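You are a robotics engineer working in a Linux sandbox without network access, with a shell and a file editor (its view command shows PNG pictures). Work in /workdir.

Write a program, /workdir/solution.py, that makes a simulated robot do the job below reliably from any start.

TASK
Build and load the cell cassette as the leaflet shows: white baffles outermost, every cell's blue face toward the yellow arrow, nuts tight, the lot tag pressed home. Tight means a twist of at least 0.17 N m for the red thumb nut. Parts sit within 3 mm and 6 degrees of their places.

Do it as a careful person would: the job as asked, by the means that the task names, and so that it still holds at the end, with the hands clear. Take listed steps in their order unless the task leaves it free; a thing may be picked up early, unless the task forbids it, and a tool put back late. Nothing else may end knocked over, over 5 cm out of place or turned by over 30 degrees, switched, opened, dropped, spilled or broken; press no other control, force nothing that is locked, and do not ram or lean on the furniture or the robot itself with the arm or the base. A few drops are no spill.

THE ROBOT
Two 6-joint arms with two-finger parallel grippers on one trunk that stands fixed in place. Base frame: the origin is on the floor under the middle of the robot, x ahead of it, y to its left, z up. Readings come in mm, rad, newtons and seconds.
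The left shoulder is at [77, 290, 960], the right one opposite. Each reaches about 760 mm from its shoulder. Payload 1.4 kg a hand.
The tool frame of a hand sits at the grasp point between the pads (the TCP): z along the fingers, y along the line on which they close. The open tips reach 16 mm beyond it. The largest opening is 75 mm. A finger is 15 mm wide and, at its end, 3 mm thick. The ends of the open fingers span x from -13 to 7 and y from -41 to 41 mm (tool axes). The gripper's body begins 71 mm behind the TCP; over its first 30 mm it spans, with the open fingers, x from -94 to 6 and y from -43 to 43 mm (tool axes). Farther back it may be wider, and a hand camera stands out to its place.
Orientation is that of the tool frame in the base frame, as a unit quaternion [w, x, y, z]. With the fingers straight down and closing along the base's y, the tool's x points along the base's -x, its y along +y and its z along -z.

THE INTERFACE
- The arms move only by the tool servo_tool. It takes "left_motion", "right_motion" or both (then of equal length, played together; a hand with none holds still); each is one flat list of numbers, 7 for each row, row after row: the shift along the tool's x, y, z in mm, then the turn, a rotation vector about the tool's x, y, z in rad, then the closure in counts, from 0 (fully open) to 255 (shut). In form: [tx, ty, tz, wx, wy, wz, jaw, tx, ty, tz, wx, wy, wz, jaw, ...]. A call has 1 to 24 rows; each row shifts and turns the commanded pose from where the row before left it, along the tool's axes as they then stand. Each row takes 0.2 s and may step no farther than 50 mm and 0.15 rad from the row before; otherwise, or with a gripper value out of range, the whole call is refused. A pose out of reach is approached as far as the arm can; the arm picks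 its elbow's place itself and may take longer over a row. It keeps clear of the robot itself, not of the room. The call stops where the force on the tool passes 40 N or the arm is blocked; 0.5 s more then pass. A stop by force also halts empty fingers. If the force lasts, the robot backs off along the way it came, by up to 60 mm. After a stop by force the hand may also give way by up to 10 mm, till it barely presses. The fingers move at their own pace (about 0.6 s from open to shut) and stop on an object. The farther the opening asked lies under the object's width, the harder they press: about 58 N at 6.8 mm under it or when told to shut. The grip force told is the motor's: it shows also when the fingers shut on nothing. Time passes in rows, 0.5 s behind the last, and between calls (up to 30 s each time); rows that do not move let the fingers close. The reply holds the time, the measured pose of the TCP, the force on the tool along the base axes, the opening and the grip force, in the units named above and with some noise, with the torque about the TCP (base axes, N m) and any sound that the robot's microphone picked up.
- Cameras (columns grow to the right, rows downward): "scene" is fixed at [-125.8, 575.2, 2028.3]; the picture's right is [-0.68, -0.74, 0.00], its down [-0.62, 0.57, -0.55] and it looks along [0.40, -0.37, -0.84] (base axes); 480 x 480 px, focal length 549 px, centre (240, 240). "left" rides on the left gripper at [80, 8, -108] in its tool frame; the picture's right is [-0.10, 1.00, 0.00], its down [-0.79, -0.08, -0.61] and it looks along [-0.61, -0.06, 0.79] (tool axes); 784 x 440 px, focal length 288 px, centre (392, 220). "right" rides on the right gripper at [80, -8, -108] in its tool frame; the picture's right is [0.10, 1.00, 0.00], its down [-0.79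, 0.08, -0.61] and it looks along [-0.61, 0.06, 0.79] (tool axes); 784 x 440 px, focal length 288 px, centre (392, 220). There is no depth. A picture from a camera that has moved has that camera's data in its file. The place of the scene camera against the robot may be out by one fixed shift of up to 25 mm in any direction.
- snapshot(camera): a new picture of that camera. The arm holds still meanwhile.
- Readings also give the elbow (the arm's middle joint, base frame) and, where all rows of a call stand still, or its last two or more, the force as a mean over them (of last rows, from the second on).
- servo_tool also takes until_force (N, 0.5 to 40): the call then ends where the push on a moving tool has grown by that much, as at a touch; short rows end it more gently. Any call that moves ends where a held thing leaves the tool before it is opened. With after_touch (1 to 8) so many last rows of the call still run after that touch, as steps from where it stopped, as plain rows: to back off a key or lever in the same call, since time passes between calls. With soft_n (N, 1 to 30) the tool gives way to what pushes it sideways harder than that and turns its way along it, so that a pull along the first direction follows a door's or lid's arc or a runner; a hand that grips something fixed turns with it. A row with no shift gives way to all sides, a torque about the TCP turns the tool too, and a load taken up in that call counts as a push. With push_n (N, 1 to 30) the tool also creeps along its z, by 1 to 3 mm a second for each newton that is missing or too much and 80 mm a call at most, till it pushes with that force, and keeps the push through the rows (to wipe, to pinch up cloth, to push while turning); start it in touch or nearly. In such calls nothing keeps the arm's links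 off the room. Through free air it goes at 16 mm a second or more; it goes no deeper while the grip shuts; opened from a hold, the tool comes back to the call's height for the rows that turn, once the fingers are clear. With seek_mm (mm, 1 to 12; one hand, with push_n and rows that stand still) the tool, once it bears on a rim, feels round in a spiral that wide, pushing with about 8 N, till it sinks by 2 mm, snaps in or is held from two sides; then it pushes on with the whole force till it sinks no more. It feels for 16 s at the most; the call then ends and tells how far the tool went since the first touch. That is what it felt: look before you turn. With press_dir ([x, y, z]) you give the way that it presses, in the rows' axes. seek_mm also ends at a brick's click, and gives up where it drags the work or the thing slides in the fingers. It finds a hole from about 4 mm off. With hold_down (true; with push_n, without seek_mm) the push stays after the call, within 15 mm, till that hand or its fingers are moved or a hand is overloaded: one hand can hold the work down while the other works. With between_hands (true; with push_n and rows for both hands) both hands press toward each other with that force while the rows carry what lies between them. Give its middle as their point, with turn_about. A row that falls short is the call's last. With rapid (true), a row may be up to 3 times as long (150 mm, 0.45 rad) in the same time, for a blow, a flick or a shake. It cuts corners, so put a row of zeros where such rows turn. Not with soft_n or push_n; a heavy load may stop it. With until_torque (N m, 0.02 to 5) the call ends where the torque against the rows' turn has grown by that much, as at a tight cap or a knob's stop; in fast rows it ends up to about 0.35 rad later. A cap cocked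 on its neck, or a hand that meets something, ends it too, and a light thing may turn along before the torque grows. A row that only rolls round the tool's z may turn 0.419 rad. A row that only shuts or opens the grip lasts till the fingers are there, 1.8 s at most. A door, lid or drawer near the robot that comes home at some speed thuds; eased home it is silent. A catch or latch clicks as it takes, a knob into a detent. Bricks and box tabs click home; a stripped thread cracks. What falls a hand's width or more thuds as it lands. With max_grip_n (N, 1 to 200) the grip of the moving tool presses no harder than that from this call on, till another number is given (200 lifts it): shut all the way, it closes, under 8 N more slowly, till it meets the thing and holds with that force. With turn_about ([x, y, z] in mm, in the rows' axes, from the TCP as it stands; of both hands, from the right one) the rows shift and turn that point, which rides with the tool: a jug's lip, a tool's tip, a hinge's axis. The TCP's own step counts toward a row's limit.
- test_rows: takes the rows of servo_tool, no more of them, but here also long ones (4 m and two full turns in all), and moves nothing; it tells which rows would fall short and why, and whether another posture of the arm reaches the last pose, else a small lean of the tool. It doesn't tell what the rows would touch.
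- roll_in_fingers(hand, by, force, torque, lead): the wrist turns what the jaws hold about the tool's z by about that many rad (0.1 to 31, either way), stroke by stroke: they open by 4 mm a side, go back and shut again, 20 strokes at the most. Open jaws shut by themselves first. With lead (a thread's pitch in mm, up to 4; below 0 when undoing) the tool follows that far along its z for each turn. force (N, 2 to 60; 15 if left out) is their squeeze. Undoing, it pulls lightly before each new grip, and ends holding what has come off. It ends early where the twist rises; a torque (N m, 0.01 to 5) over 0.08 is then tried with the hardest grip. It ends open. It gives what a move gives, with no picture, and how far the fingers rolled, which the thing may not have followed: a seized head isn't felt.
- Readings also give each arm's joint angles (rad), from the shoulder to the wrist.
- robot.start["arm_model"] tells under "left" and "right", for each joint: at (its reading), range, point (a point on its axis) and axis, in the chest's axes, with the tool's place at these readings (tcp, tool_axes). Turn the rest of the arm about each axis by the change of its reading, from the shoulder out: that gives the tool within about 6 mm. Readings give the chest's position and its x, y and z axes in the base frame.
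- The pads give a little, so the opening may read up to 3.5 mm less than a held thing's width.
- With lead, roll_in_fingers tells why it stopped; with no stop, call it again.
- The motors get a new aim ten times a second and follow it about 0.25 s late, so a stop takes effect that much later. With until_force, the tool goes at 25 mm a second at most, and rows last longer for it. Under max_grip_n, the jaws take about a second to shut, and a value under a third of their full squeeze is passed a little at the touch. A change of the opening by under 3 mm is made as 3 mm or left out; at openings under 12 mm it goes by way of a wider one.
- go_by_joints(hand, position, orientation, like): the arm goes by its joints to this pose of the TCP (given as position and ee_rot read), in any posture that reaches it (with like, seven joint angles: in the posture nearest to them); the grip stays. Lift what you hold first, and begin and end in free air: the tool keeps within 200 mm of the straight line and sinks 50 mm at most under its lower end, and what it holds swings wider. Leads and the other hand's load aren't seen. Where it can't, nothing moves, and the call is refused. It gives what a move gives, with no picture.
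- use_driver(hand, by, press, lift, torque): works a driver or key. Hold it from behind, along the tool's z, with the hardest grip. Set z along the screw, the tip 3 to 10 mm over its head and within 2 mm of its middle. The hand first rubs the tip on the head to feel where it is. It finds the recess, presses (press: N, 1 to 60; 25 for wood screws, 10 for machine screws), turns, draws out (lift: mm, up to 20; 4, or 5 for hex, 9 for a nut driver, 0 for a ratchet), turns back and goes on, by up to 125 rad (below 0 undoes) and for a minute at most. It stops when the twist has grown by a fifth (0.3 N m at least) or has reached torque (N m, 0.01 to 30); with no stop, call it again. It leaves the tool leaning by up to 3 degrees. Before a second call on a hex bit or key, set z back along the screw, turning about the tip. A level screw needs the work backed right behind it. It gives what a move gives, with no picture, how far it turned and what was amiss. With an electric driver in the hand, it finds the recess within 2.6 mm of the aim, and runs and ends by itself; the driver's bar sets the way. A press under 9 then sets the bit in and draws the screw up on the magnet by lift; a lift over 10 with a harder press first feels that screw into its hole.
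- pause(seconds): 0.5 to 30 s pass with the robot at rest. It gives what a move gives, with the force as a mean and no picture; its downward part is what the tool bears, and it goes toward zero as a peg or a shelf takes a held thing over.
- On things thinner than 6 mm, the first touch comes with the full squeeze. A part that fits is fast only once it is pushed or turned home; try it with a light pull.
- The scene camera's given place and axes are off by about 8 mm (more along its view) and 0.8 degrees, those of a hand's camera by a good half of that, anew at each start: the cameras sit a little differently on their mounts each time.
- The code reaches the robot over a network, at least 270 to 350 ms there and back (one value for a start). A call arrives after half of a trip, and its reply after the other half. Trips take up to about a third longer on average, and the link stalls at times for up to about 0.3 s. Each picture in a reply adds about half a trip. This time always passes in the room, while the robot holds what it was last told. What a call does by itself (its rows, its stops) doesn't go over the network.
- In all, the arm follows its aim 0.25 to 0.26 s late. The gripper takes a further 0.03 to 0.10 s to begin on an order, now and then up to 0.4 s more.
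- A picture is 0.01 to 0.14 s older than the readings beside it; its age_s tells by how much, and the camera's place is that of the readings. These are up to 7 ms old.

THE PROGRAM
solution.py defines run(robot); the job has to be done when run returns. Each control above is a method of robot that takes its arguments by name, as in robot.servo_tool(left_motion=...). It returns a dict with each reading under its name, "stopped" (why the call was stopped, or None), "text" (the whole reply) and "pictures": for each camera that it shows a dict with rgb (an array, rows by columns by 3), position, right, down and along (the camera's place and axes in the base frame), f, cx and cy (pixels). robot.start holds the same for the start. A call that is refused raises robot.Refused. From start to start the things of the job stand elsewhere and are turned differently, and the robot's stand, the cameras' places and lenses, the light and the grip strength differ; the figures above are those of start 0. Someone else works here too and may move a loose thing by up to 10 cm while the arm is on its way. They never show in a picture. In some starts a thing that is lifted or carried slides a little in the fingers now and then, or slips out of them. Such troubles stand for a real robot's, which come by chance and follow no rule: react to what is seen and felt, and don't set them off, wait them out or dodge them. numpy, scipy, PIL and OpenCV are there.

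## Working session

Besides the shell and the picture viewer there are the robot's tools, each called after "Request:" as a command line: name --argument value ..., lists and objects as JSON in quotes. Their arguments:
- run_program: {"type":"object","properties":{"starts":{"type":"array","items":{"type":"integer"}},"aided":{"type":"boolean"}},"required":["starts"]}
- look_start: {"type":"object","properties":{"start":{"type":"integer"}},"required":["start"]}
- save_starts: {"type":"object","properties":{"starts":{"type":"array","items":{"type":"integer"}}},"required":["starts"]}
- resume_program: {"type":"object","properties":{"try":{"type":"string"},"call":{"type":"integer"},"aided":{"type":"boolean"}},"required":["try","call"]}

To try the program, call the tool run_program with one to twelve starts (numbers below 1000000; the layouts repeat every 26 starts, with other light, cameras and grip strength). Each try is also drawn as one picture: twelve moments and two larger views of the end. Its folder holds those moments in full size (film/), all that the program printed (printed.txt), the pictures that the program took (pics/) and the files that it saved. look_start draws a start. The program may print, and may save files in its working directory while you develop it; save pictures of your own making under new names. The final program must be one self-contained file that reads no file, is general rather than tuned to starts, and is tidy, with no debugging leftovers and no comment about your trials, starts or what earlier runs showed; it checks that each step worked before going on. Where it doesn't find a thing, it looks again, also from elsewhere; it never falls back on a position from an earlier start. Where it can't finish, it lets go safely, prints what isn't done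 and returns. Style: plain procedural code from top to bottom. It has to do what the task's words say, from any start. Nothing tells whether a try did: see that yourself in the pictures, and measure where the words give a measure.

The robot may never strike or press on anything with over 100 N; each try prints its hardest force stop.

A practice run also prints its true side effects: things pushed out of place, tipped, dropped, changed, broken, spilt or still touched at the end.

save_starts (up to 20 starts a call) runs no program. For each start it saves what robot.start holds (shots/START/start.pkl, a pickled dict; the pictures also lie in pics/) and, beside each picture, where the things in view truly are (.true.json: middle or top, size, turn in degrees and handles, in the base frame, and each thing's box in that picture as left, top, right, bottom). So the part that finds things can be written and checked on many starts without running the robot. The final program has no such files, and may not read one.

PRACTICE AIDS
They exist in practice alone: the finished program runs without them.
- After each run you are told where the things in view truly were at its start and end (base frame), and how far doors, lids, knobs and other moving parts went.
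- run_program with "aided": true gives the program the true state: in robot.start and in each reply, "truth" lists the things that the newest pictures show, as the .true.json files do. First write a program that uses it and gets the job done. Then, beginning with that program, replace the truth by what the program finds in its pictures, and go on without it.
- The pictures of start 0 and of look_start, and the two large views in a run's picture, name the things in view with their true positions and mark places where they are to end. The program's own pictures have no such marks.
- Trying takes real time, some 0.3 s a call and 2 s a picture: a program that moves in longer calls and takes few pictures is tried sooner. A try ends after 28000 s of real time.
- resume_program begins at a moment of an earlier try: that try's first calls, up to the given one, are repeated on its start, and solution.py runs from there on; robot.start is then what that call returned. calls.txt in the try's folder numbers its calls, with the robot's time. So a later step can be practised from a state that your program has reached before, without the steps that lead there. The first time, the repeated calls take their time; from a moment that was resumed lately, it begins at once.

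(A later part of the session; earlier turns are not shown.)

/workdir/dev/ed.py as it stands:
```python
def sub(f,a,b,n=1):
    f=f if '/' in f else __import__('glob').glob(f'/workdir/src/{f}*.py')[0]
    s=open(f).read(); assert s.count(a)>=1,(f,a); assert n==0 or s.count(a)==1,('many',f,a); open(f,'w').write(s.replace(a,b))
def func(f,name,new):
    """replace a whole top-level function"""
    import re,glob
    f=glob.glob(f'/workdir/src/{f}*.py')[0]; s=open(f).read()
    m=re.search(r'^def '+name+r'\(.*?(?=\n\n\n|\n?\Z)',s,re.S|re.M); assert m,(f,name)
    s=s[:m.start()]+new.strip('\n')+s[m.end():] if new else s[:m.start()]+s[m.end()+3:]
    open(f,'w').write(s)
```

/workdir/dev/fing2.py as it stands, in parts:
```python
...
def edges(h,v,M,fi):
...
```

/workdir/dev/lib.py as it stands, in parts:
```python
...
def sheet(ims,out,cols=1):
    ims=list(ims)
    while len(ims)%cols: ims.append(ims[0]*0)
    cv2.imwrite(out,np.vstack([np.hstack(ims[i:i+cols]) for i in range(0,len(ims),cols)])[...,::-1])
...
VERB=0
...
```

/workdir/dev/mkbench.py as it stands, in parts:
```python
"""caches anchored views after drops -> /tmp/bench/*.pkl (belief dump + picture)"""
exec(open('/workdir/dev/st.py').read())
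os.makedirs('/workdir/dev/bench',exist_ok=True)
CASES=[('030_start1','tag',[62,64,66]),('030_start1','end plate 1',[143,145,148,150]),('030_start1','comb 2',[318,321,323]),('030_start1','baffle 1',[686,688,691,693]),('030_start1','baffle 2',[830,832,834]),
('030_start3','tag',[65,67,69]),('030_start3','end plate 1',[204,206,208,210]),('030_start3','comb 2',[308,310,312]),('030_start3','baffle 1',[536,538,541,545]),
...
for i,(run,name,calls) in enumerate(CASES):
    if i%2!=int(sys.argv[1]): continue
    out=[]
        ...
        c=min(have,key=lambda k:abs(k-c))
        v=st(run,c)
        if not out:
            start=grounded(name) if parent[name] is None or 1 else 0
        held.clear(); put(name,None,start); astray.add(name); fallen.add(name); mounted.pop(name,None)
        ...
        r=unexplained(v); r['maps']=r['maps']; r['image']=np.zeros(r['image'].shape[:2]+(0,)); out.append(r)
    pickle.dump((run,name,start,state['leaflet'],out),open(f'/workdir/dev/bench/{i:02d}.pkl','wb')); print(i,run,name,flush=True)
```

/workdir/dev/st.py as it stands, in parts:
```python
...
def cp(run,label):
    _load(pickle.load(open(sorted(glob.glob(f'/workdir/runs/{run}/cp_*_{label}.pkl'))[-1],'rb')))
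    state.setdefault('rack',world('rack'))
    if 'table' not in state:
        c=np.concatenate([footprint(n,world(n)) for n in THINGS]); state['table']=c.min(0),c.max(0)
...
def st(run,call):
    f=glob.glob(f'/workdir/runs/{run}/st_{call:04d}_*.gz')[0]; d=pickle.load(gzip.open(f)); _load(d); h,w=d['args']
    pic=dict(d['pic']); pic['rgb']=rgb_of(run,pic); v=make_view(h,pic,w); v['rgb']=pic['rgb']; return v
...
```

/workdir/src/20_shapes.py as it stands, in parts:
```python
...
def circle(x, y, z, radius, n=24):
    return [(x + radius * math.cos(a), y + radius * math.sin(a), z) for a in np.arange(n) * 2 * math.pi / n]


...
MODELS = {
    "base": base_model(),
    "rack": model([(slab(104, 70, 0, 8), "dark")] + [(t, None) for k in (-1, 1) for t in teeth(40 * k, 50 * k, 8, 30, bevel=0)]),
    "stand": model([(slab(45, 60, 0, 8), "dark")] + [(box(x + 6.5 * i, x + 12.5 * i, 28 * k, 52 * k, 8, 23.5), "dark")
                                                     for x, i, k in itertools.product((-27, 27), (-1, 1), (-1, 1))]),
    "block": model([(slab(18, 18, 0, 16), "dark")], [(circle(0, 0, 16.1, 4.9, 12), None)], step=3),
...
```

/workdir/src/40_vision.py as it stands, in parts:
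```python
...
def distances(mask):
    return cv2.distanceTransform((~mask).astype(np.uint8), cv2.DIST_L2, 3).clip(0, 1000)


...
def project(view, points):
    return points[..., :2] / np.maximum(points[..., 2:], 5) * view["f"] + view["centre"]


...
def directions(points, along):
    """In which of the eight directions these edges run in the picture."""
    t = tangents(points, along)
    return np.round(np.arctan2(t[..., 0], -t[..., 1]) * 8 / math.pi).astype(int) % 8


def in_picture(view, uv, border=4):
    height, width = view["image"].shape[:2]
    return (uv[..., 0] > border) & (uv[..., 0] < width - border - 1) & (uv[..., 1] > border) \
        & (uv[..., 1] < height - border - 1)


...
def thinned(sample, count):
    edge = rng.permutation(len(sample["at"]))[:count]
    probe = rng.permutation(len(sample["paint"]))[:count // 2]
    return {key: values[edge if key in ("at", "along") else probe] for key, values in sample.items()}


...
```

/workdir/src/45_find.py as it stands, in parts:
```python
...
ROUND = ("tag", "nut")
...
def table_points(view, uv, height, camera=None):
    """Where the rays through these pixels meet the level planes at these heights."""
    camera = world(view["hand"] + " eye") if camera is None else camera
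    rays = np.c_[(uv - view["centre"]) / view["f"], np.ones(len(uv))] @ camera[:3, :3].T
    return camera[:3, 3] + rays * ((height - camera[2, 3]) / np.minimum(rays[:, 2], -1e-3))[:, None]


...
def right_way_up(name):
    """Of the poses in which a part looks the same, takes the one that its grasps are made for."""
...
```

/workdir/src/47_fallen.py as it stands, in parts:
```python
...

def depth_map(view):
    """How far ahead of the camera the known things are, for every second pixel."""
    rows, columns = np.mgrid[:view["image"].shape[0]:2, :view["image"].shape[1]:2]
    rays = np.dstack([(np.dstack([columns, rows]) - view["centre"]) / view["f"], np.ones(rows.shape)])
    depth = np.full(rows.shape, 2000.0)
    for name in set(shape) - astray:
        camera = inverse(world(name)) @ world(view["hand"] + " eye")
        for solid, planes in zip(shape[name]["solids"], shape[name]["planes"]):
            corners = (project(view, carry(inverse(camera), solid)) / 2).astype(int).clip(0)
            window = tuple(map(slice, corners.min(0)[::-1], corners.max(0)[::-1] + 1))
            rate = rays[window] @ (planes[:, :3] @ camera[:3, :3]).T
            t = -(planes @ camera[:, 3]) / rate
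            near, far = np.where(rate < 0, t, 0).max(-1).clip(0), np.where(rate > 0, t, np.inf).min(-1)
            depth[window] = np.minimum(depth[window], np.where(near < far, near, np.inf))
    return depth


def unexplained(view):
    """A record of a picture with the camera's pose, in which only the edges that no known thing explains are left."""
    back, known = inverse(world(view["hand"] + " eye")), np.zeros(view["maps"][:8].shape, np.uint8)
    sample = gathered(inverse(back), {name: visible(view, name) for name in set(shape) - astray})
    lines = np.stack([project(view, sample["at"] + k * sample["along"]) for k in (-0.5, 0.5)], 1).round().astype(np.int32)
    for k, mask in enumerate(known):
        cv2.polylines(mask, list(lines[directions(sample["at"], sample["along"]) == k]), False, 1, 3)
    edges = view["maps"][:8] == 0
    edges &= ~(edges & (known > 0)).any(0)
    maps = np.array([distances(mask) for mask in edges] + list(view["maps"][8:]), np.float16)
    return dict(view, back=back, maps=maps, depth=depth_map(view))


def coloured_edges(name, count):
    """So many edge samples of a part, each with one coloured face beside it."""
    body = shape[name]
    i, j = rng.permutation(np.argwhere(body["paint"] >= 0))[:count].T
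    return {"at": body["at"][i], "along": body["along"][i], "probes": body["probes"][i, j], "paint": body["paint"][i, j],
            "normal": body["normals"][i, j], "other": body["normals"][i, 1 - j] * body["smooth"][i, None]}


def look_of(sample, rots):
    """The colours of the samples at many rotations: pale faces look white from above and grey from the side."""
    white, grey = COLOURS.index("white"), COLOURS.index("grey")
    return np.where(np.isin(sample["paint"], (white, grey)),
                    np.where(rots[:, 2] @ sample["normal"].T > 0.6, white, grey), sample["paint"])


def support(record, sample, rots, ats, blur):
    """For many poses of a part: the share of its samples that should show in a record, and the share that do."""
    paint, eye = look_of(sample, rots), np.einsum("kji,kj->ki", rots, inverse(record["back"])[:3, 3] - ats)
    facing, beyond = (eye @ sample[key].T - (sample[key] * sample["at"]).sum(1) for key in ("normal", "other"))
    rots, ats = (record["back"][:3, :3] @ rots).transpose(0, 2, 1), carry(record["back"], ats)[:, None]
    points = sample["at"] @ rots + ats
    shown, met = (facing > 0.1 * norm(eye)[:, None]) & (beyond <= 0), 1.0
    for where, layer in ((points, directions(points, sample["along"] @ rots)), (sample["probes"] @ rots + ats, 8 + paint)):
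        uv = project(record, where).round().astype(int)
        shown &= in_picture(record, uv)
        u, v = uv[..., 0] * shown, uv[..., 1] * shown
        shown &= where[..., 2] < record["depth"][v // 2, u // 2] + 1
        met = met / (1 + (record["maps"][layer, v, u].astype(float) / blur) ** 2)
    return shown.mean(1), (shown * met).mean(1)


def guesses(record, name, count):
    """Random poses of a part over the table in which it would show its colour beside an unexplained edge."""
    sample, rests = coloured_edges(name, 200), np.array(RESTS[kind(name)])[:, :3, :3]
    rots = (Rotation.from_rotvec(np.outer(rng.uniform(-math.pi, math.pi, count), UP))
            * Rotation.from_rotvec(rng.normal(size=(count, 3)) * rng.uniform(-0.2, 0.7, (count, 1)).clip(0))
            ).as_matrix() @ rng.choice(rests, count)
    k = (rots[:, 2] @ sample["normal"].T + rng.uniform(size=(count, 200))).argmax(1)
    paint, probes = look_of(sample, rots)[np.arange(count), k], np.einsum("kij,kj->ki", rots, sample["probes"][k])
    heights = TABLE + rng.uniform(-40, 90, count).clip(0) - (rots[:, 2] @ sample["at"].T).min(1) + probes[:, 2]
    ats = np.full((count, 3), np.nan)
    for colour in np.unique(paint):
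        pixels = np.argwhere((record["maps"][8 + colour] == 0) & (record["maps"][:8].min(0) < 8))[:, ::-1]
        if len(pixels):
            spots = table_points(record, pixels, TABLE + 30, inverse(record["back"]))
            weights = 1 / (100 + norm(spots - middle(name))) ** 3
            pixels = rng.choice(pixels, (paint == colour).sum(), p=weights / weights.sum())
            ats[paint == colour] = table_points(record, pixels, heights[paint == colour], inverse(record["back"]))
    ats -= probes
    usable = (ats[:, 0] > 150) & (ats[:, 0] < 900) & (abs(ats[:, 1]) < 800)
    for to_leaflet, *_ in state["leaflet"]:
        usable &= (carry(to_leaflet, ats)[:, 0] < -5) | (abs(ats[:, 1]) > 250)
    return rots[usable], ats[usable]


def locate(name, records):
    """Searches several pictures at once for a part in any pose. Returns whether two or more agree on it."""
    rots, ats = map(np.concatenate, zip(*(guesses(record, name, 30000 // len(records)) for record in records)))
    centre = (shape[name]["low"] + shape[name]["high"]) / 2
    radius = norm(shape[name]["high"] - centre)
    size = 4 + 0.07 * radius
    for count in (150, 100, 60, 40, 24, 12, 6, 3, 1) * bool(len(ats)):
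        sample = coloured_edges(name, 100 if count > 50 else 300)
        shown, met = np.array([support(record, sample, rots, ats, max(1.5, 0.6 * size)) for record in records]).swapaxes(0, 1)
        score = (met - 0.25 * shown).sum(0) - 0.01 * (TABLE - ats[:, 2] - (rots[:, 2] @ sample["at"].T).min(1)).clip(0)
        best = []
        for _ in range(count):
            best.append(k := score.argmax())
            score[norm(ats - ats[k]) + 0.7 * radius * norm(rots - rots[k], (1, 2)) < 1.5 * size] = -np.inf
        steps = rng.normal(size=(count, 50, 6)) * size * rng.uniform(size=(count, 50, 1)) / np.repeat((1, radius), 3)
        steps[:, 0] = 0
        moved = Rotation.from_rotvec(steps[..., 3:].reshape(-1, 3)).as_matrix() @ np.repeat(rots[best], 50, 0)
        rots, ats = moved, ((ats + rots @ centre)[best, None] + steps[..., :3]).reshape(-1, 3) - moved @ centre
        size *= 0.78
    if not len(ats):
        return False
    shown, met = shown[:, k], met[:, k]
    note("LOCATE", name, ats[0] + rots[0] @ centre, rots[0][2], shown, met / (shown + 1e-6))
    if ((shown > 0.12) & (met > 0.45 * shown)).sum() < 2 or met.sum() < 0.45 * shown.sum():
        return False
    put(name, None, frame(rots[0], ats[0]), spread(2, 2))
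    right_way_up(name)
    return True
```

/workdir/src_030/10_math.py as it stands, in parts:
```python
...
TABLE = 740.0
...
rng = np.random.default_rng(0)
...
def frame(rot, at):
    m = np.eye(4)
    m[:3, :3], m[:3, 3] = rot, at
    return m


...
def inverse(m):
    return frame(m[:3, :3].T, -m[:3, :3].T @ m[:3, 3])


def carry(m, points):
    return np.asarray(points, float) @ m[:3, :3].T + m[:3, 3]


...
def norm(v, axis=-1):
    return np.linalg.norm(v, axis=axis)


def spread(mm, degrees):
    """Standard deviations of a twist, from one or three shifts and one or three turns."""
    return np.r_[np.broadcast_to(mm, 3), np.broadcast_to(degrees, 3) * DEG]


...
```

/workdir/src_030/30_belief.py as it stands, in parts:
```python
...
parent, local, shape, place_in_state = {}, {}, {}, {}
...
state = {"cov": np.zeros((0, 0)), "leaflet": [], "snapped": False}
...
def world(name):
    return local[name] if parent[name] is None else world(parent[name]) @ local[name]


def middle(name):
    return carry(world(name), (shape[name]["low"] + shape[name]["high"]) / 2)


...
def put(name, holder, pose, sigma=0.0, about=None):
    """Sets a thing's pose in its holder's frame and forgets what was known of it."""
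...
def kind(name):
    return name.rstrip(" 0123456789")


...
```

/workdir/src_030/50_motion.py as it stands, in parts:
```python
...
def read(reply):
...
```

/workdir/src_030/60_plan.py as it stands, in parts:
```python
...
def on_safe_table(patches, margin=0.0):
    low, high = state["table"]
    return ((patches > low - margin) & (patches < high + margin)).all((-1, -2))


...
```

```bash
cd /workdir && cat > dev/bench.py <<'E'
"""bench.py parity|list : runs locate on cached records, overlays -> /tmp/b_NN.png"""
exec(open('/workdir/dev/st.py').read())
cp('030_start1','survey'); VERB=0; last=[]
def note(*a):
    if a[0]=='LOCATE': last[:]=a[2:]
ids=[int(a) for a in sys.argv[1:]]
for i in ids:
    run,name,start,leaf,recs=pickle.load(open(f'/workdir/dev/bench/{i:02d}.pkl','rb'))
    recs=recs[:int(os.environ.get('N',4))]
    state['leaflet']=leaf; put(name,None,start); t=time.time(); ok=locate(name,recs)
    print(i,run[2:],name,ok,*[np.round(x,2 if k else 0) for k,x in enumerate(last)],round(time.time()-t,1),flush=True)
    ims=[]
    for r in (recs*2)[:2]:
        im=cv2.resize(r['rgb'],None,fx=2,fy=2); im=(255*(im/np.percentile(im,99.5)).clip(0,1)**.7).astype(np.uint8)
        uv=project(r,carry(r['back']@world(name),shape[name]['at']))
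        for u,v in uv: cv2.circle(im,(int(2*u),int(2*v)),1,(255,0,255) if ok else (255,128,0),-1)
        c=(2*uv.mean(0)).astype(int); h=int(max(60,1.3*np.ptp(uv,axis=0).max()))
        im=cv2.getRectSubPix(im,(2*h,2*h),(float(c[0]),float(c[1]))); im=cv2.resize(im,(196,196),interpolation=cv2.INTER_AREA)[::-1,::-1].copy()
        cv2.putText(im,str(i),(3,16),0,.6,(255,255,0),2); ims.append(im)
    cv2.imwrite(f'/tmp/b_{i:02d}.png',np.hstack(ims)[...,::-1])
E
cat > bench.sh <<'E'
#!/bin/bash
export OMP_NUM_THREADS=1 OPENBLAS_NUM_THREADS=1; rm -f /tmp/b_*.png
ids=${@:-$(ls dev/bench | sed 's/.pkl//')}
echo $ids | xargs -n 3 -P2 timeout 250 python dev/bench.py 2>&1 | sort -n | sed -E 's/ +/ /g; s/\[ /[/g; s/ \]/]/g; s/0\./\./g'
python - <<'P'
import cv2,glob,numpy as np
ims=[cv2.imread(f) for f in sorted(glob.glob('/tmp/b_*.png'))]
while len(ims)%4: ims.append(ims[0]*0)
cv2.imwrite('/workdir/v/a.png',np.vstack([np.hstack(ims[i:i+4]) for i in range(0,len(ims),4)]))
P
E
chmod +x bench.sh; time ./bench.sh
```

```text
0 0_start1 tag True [33. 465. 749.] [-.97 .23 .06] [.12 .13 .16] [.58 .63 .63] 4.7
1 0_start1 end plate 1 True [823. 415. 753.] [1. .05 .01] [.56 .58 .33 .58] [.5 .49 .58 .41] 5.5
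2 0_start1 comb 2 True [348. -3. 747.] [.01 -1. -.03] [.42 .39 .33] [.52 .59 .52] 4.3
3 0_start1 baffle 1 True [716. -111. 803.] [.2 -.19 .96] [.5 .62 .26 .63] [.58 .67 .61 .46] 5.9
4 0_start1 baffle 2 True [782. 265. 767.] [-.85 .02 .53] [.64 .64 .] [.69 .56 .] 4.3
5 0_start3 tag True [431. 312. 752.] [-.01 -.04 -1.] [.15 .17 .15] [.72 .63 .65] 4.2
6 0_start3 end plate 1 True [596. 398. 773.] [. -.01 1.] [.25 .64 .64 .64] [.63 .67 .66 .66] 5.3
7 0_start3 comb 2 True [506. 14. 807.] [-.47 .82 -.33] [.36 .51 .34] [.59 .45 .56] 4.5
8 0_start3 baffle 1 True [866. 229. 784.] [-.86 -.46 .2] [.63 .63 . .5] [.6 .8 . .28] 5.6
9 0_start20 tag True [438. 424. 753.] [.03 .04 -1.] [.1 .14 .12] [.65 .71 .76] 4.4
10 0_start20 end plate 1 True [717. 155. 807.] [-.27 .2 .94] [.41 .65 .37 .65] [.53 .55 .37 .54] 5.6
11 0_start23 tag False [324. 509. 749.] [-.99 .15 .04] [.13 .11 .09] [.57 .62 .59] 4.4
12 0_start23 end plate 2 True [519. 338. 763.] [.96 .1 .25] [.39 .39 .6 .64] [.72 .64 .68 .66] 5.8
13 0_start23 comb 1 True [447. 498. 748.] [-.01 -.03 1.] [.56 .28 .55] [.62 .54 .67] 4.6
14 0_start25 end plate 2 True [503. 77. 766.] [-1. . -.01] [.29 .38 .62 .38] [.68 .79 .77 .8] 5.5
15 0_start21 nut 2 True [493. 157. 824.] [-.05 -.39 .92] [.19 .24 .23 .2] [.64 .73 .82 .6] 5.1
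16 9_start0 bar True [45. 561. 747.] [-.02 -.09 1.] [.12 .45 .17 .17] [.87 .84 .84 .82] 5.9
17 8_start5 tag True [345. 504. 75.] [-1. -.05 -.] [.12 .14 .13] [.55 .6 .64] 4.2
18 8_start5 comb 1 True [64. 465. 748.] [.01 .04 1.] [.39 .28 .28] [.5 .67 .56] 4.7
19 8_start5 cell 7 True [481. -22. 764.] [-.96 .27 .08] [.57 .48 .59 .23] [.76 .52 .84 .78] 5.8
20 7_start16 bar True [466. 47. 745.] [. -.01 1.] [.54 .2 .2] [.85 .89 .86] 4.7
21 7_start19 tag False [476. 67. 764.] [-.01 -.06 1.] [.09 .12 .] [.69 .8 .] 3.7
real	1m5.827s
user	1m39.714s
sys	0m15.937s
```

View /workdir/v/a.png

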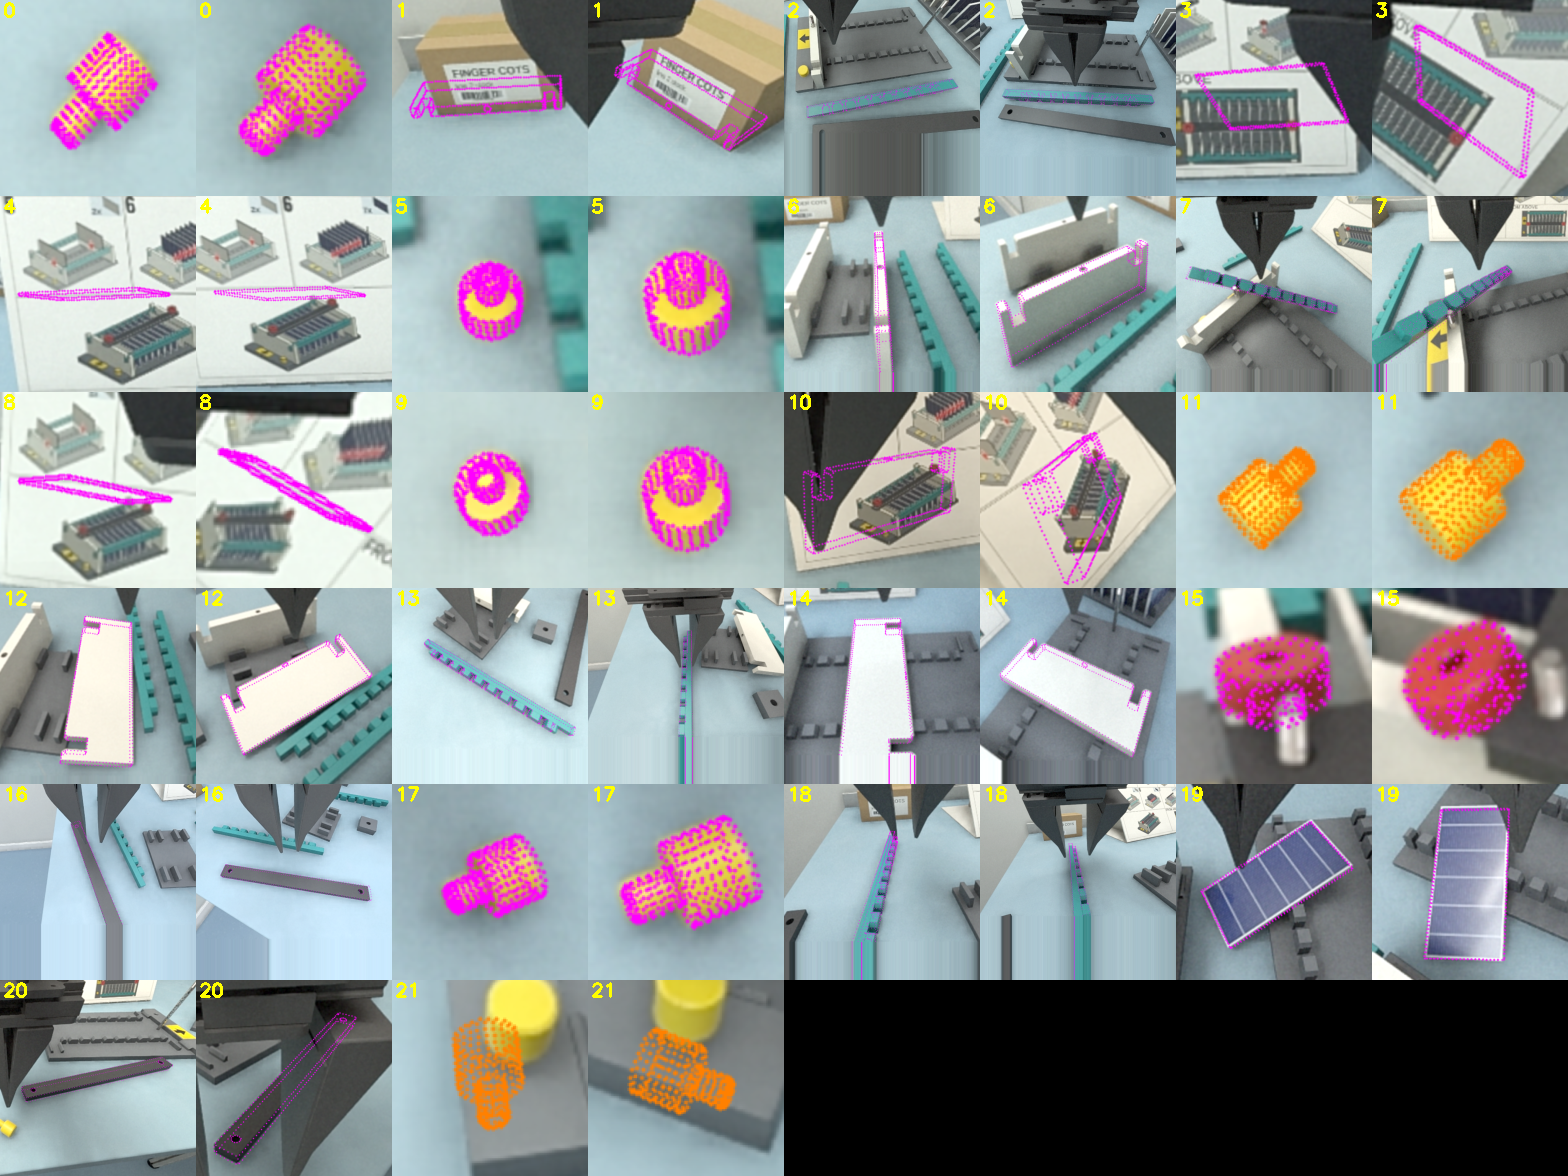

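```bash
cd /workdir && cat > /tmp/e.py <<'E'
exec(open('/workdir/dev/ed.py').read())
func('47','support','''
def support(record, sample, rots, ats, blur):
    """For many poses of a part: the share of its samples that should show in a record, and the share that do."""
    paint, eye = look_of(sample, rots), np.einsum("kji,kj->ki", rots, inverse(record["back"])[:3, 3] - ats)
    facing, beyond = (eye @ sample[key].T - (sample[key] * sample["at"]).sum(1) for key in ("normal", "other"))
    rots, ats = (record["back"][:3, :3] @ rots).transpose(0, 2, 1), carry(record["back"], ats)[:, None]
    points, blur = sample["at"] @ rots + ats, np.maximum(1.3, blur * record["f"] / norm(ats))
    shown, met = (facing > 0.1 * norm(eye)[:, None]) & (beyond <= 0), 1.0
    for where, layer in ((points, directions(points, sample["along"] @ rots)), (sample["probes"] @ rots + ats, 8 + paint)):
        uv = project(record, where).round().astype(int)
        shown &= in_picture(record, uv)
        u, v = uv[..., 0] * shown, uv[..., 1] * shown
        shown &= where[..., 2] < record["depth"][v // 2, u // 2] + 1
        met = met / (1 + (record["maps"][layer, v, u] / blur) ** 2)
    return shown.mean(1), (shown * met).mean(1)


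def plausible(name, rots, ats, within):
    """Which of many poses of a part are over the table, clear of the leaflet and this near its last place."""
    points = MODELS[kind(name)]["skin"]
    points = points[np.r_[points.argmin(0), points.argmax(0), norm(points).argsort()[::-10][:4]]] @ rots.swapaxes(1, 2) + ats[:, None]
    usable = on_safe_table(points[..., :2], 130) & (norm(points.mean(1) - middle(name)) < within) & (points[..., 2].min(1) > TABLE - 8)
    for back, _, low, high in state["leaflet"]:
        usable &= ~((carry(back, points) > low + (15, -30, -100)) & (carry(back, points) < high + 30)).all(2).any(1)
    return usable
''')
sub('47','''    ats -= probes
    usable = (ats[:, 0] > 150) & (ats[:, 0] < 900) & (abs(ats[:, 1]) < 800)
    for to_leaflet, *_ in state["leaflet"]:
        usable &= (carry(to_leaflet, ats)[:, 0] < -5) | (abs(ats[:, 1]) > 250)
    return rots[usable], ats[usable]
''','''    return rots, ats - probes
''')
func('47','locate','''
def locate(name, records):
    """Searches several pictures at once for a part in any pose. Returns whether two or more agree on it."""
    rots, ats = map(np.concatenate, zip(*(guesses(record, name, 40000 // len(records)) for record in records)))
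    centre = (shape[name]["low"] + shape[name]["high"]) / 2
    radius = norm(shape[name]["high"] - centre)
    size = 4 + 0.07 * radius
    for count in (150, 100, 60, 40, 24, 12, 6, 3, 1):
        usable = plausible(name, rots, ats, 900 if kind(name) in ROUND else 120 + 30 * len(records))
        if not usable.any():
            return False
        rots, ats, sample = rots[usable], ats[usable], coloured_edges(name, 100 if count > 50 else 300)
        shown, met = np.array([support(record, sample, rots, ats, 0.5 * size) for record in records]).swapaxes(0, 1)
        score, best = (met - 0.25 * shown).sum(0), []
        for _ in range(count):
            best.append(k := score.argmax())
            score[norm(ats - ats[k]) + 0.7 * radius * norm(rots - rots[k], (1, 2)) < 1.5 * size] = -np.inf
        steps = rng.normal(size=(count, 50, 6)) * size * rng.uniform(size=(count, 50, 1)) / np.repeat((1, radius), 3)
        steps[:, 0] = 0
        moved = Rotation.from_rotvec(steps[..., 3:].reshape(-1, 3)).as_matrix() @ np.repeat(rots[best], 50, 0)
        rots, ats = moved, ((ats + rots @ centre)[best, None] + steps[..., :3]).reshape(-1, 3) - moved @ centre
        size *= 0.78
    shown, met = shown[:, k], met[:, k]
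    note("LOCATE", name, ats[0] + rots[0] @ centre, rots[0][2], shown, met / (shown + 1e-6))
    if ((shown > 0.3 * shown.max()) & (met > 0.4 * shown)).sum() < 2 or met.sum() < 0.4 * shown.sum():
        return False
    put(name, None, frame(rots[0], ats[0]), spread(2, 2))
    right_way_up(name)
    return True
''')
sub('/workdir/dev/bench.py',"state['leaflet']=leaf;","cp(run,'survey'); state['leaflet']=leaf;")
sub('/workdir/dev/bench.py',"    ims=[]\n","    ims=[]\n    if not ok and last: print('  miss')\n")
sub('/workdir/bench.sh',"; s/0\\./\\./g","; s/([ [-])0\\./\\1./g")
E
python /tmp/e.py; time ./bench.sh 1 3 4 8 10 11 21 12 19 7 15 6
```

```text
1 0_start1 end plate 1 True [445. 310. 770.] [1. .01 -.] [.24 .23 .25 .23] [.66 .89 .79 .84] 7.2
3 0_start1 baffle 1 True [488. -290. 804.] [-.96 -.02 .27] [.41 .43 .42 .36] [.47 .55 .64 .35] 8.3
4 0_start1 baffle 2 True [579. -142. 852.] [.22 .05 .97] [.33 .63 .28] [.41 .69 .14] 5.6
6 0_start3 end plate 1 True [597. 399. 772.] [-.01 . 1.] [.27 .66 .66 .66] [.59 .64 .63 .6] 6.0
7 0_start3 comb 2 True [491. 153. 816.] [.43 .8 .41] [.31 .49 .3] [.46 .44 .5] 5.5
8 0_start3 baffle 1 True [610. -36. 827.] [-.73 -.66 .13] [.18 .62 .25 .31] [.18 .53 .78 .37] 8.2
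10 0_start20 end plate 1 True [553. 252. 760.] [1. . -.01] [.23 .48 .31 .36] [.61 .74 .54 .64] 6.7
11 0_start23 tag True [325. 509. 749.] [-.89 .45 -.05] [.15 .14 .11] [.57 .57 .47] 5.6
12 0_start23 end plate 2 True [519. 338. 763.] [.97 .08 .23] [.38 .38 .6 .64] [.69 .62 .67 .61] 7.0
15 0_start21 nut 2 True [493. 157. 824.] [.4 -.06 .92] [.19 .24 .23 .18] [.6 .73 .84 .5] 6.7
19 8_start5 cell 7 True [479. -220. 768.] [-.92 .33 .22] [.61 .51 .63 .27] [.73 .5 .81 .81] 7.1
21 7_start19 tag True [477. 68. 764.] [.1 -.08 .99] [.08 .11 .] [.68 .77 .] 4.6
real	0m43.414s
user	1m3.529s
sys	0m11.045s
```

View /workdir/v/a.png

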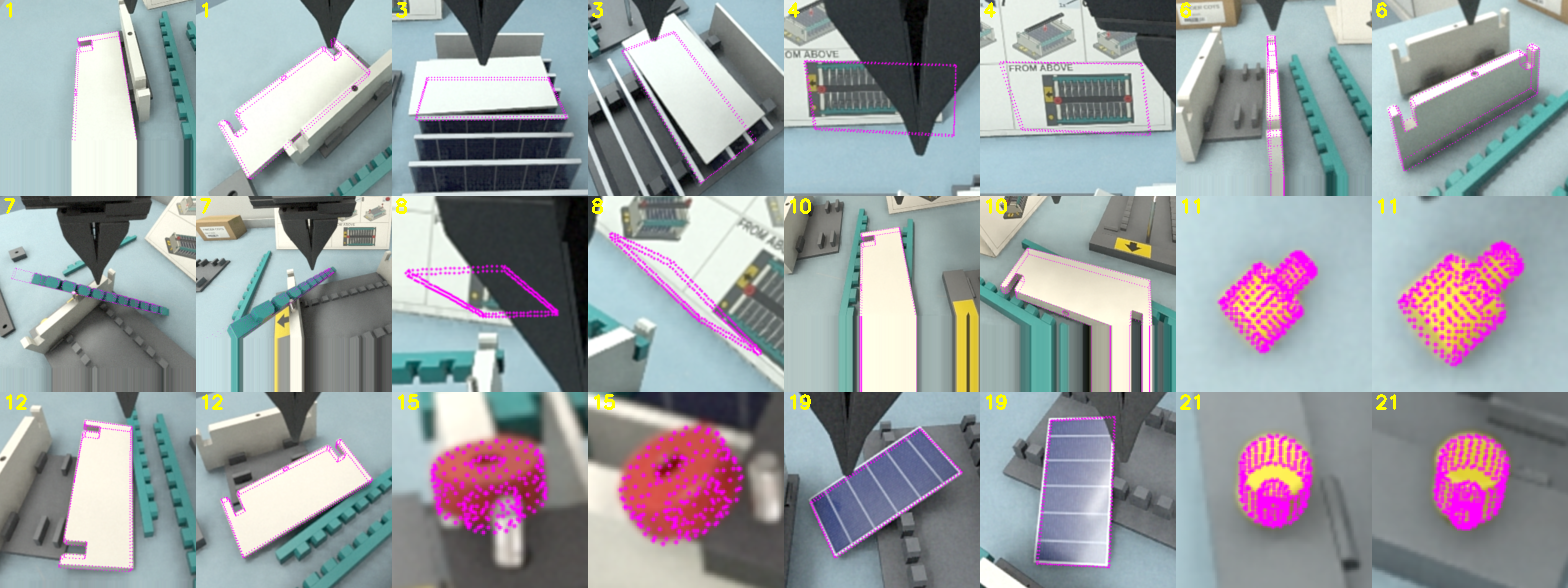

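```bash
cd /workdir && cat > /tmp/e.py <<'E'
exec(open('/workdir/dev/ed.py').read())
func('47','plausible','''
def plausible(name, rots, ats, within):
    """Which of many poses of a part are over the table and this near its last place."""
    points = thinned(shape[name], 12)["at"] @ rots.swapaxes(1, 2) + ats[:, None]
    return over_table(points).all(1) & (norm(points.mean(1) - middle(name)) < within) & (points[..., 2].min(1) > TABLE - 8)
''')
sub('47','thinned(shape[name], 12)["at"]','rng.choice(shape[name]["at"], 20)')
sub('47','''def depth_map(view):
    """How far ahead of the camera the known things are, for every second pixel."""
    rows, columns = np.mgrid[:view["image"].shape[0]:2, :view["image"].shape[1]:2]
    rays = np.dstack([(np.dstack([columns, rows]) - view["centre"]) / view["f"], np.ones(rows.shape)])
    depth = np.full(rows.shape, 2000.0)
''','''def over_table(points):
    """Which points are over the work area or near it, and not at the leaflet or behind it."""
    usable = on_safe_table(points[..., None, :2], 130)
    for back, _, low, high in state["leaflet"]:
        ahead, aside, _ = np.moveaxis(carry(back, points), -1, 0)
        usable &= (ahead < -12) | (aside < low[1] - 60) | (aside > high[1] + 60)
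    return usable


def depth_map(view):
    """For every second pixel: how far ahead of the camera known things are; zero where the room beyond the table shows."""
    pixels = np.mgrid[:view["image"].shape[1]:2, :view["image"].shape[0]:2].T
    rays = np.dstack([(pixels - view["centre"]) / view["f"], np.ones(pixels.shape[:2])])
    depth = np.full(pixels.shape[:2], np.inf)
''')
sub('47','''    return depth
''','''    beyond = ~over_table(table_points(view, pixels.reshape(-1, 2), TABLE)).reshape(depth.shape)
    return np.where(beyond & np.isinf(depth), 0, depth)
''')
sub('/workdir/dev/mkbench.py',"        v=st(run,c)\n","        v=st(run,c)\n        if 'table' not in state: state['table']=np.array([300,-450.]),np.array([700,650.])\n")
sub('/workdir/dev/mkbench.py',"if i%2!=int(sys.argv[1]): continue","if str(i) not in sys.argv[1:]: continue")
E
python /tmp/e.py; export OMP_NUM_THREADS=1 OPENBLAS_NUM_THREADS=1; (timeout 280 python dev/mkbench.py 3 8 7 & timeout 280 python dev/mkbench.py 4 1 19; wait) 2>&1 | tail -30
cat > /tmp/t.py <<'E'
exec(open('/workdir/dev/st.py').read())
ims=[]
for i in (3,4):
  run,name,start,leaf,recs=pickle.load(open(f'/workdir/dev/bench/{i:02d}.pkl','rb'))
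  for r in recs[:2]:
    im=(r['rgb']*0.9).astype(np.uint8); im[r['maps'][8+1]==0]=(200,255,200); im[r['maps'][:8].min(0)==0]=(255,0,0); im[cv2.resize(r['depth'],None,fx=2,fy=2,interpolation=0)==0]//=3
    ims.append(im[::-1,::-1])
sheet(ims,'/workdir/v/a.png',2)
E
python /tmp/t.py
```

```text
1 030_start1 end plate 1
3 030_start1 baffle 1
4 030_start1 baffle 2
7 030_start3 comb 2
19 028_start5 cell 7
8 030_start3 baffle 1
```

View /workdir/v/a.png

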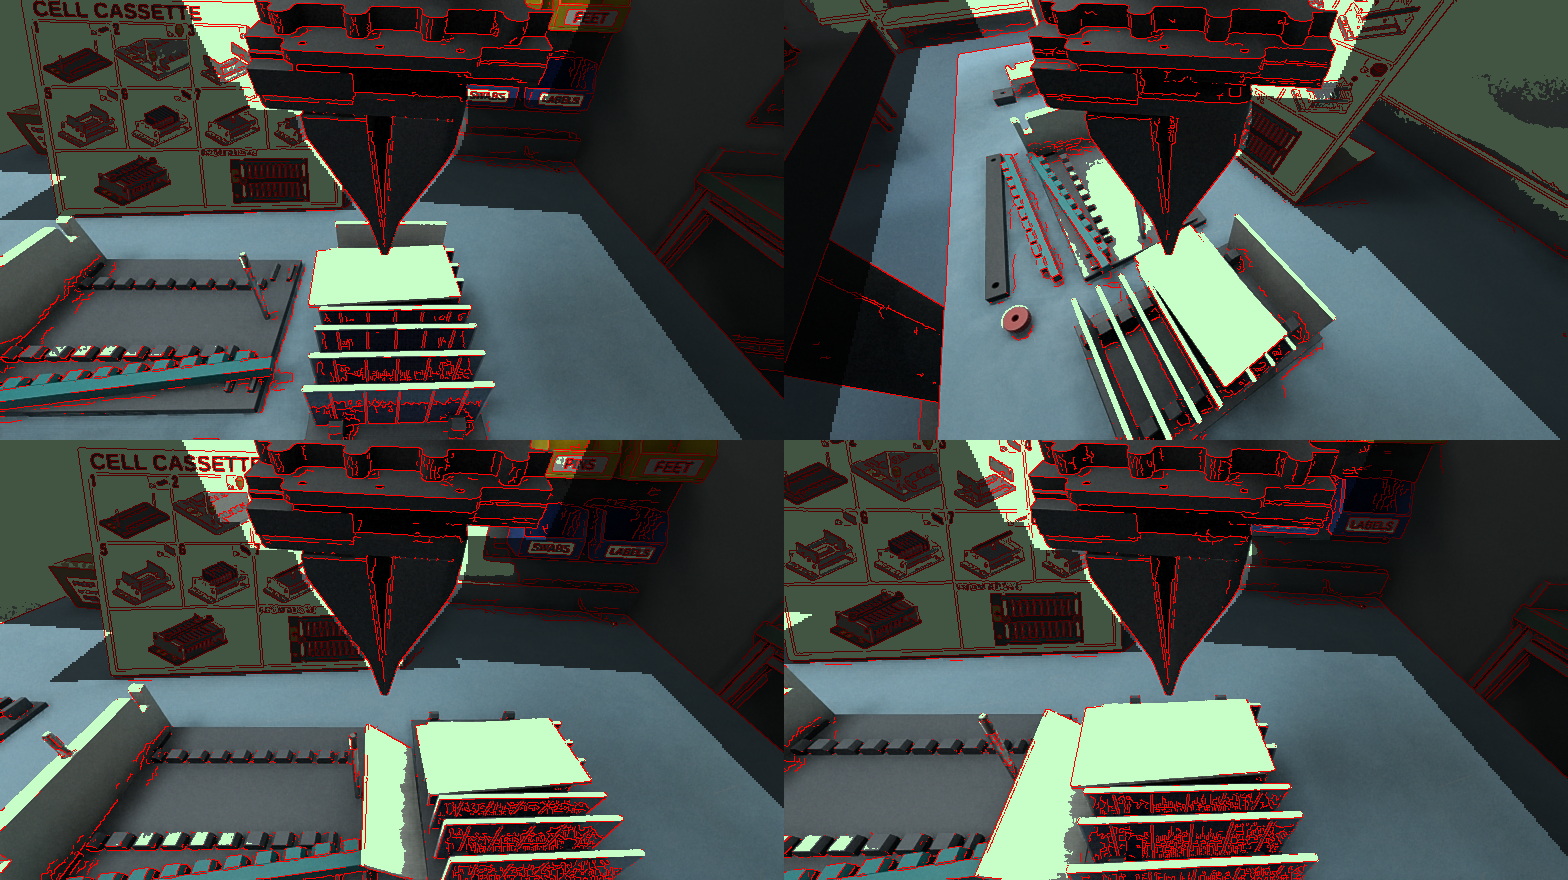

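```bash
cd /workdir && cat > /tmp/e.py <<'E'
exec(open('/workdir/dev/ed.py').read())
sub('47','''    maps = np.array([distances(mask) for mask in edges] + list(view["maps"][8:]), np.float16)
''','''    maps = view["maps"].astype(np.float16)
    maps[:8] = np.minimum([distances(mask) for mask in edges], maps[:8] + 1.2)
''')
sub('47','''in which only the edges that no known thing explains are left."""''','''in which the edges that known things explain count for less."""''')
sub('47','(record["maps"][:8].min(0) < 8))','(record["maps"][:8].min(0) < 8) & record["free"])')
sub('47','''    return dict(view, back=back, maps=maps, depth=depth_map(view))''','''    return dict(view, back=back, maps=maps, depth=depth_map(view), free=distances(edges.any(0)) < 12)''')
sub('47','(record["maps"][:8].min(0) < 8) & record["free"])','record["free"])')
E
python /tmp/e.py; export OMP_NUM_THREADS=1 OPENBLAS_NUM_THREADS=1; (timeout 280 python dev/mkbench.py 0 2 4 6 8 10 12 14 16 18 20 & timeout 280 python dev/mkbench.py 1 3 5 7 9 11 13 15 17 19 21; wait) 2>&1 >/dev/null; ./bench.sh 1 3 4 8 10 7 12 19 15 6 2 16
```

```text
1 0_start1 end plate 1 True [445. 310. 771.] [1. -.02 -.02] [.25 .37 .27 .34] [.64 .63 .56 .62] 7.2
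2 0_start1 comb 2 True [349. -31. 745.] [-.01 -1. -.] [.45 .46 .35] [.46 .42 .46] 6.1
3 0_start1 baffle 1 True [495. -281. 814.] [1. -.04 -.01] [.6 .57 .61 .56] [.47 .55 .6 .55] 7.2
4 0_start1 baffle 2 True [495. -282. 815.] [-1. . -.05] [.62 .63 .33] [.51 .45 .6] 5.7
6 0_start3 end plate 1 True [597. 399. 773.] [-.02 .01 1.] [.3 .65 .65 .65] [.62 .65 .64 .67] 6.2
7 0_start3 comb 2 True [507. 141. 808.] [.47 .71 .53] [.32 .36 .32] [.43 .42 .37] 5.6
8 0_start3 baffle 1 True [406. -169. 781.] [.02 -.01 1.] [.26 .38 .26 .22] [.57 .43 .6 .48] 8.2
10 0_start20 end plate 1 True [553. 251. 759.] [-1. -.01 .] [.25 .55 .34 .39] [.68 .77 .69 .75] 6.2
12 0_start23 end plate 2 True [519. 338. 762.] [-.96 -.1 .24] [.35 .35 .62 .64] [.74 .7 .78 .67] 6.9
15 0_start21 nut 2 True [493. 157. 824.] [.33 -.23 .92] [.19 .22 .23 .2] [.62 .77 .8 .64] 6.0
16 9_start0 bar True [454. 562. 744.] [.01 -.05 1.] [.3 .44 .18 .19] [.64 .81 .74 .78] 6.0
19 8_start5 cell 7 True [481. -220. 765.] [-.95 .29 .09] [.61 .49 .62 .23] [.73 .52 .85 .83] 7.0
```

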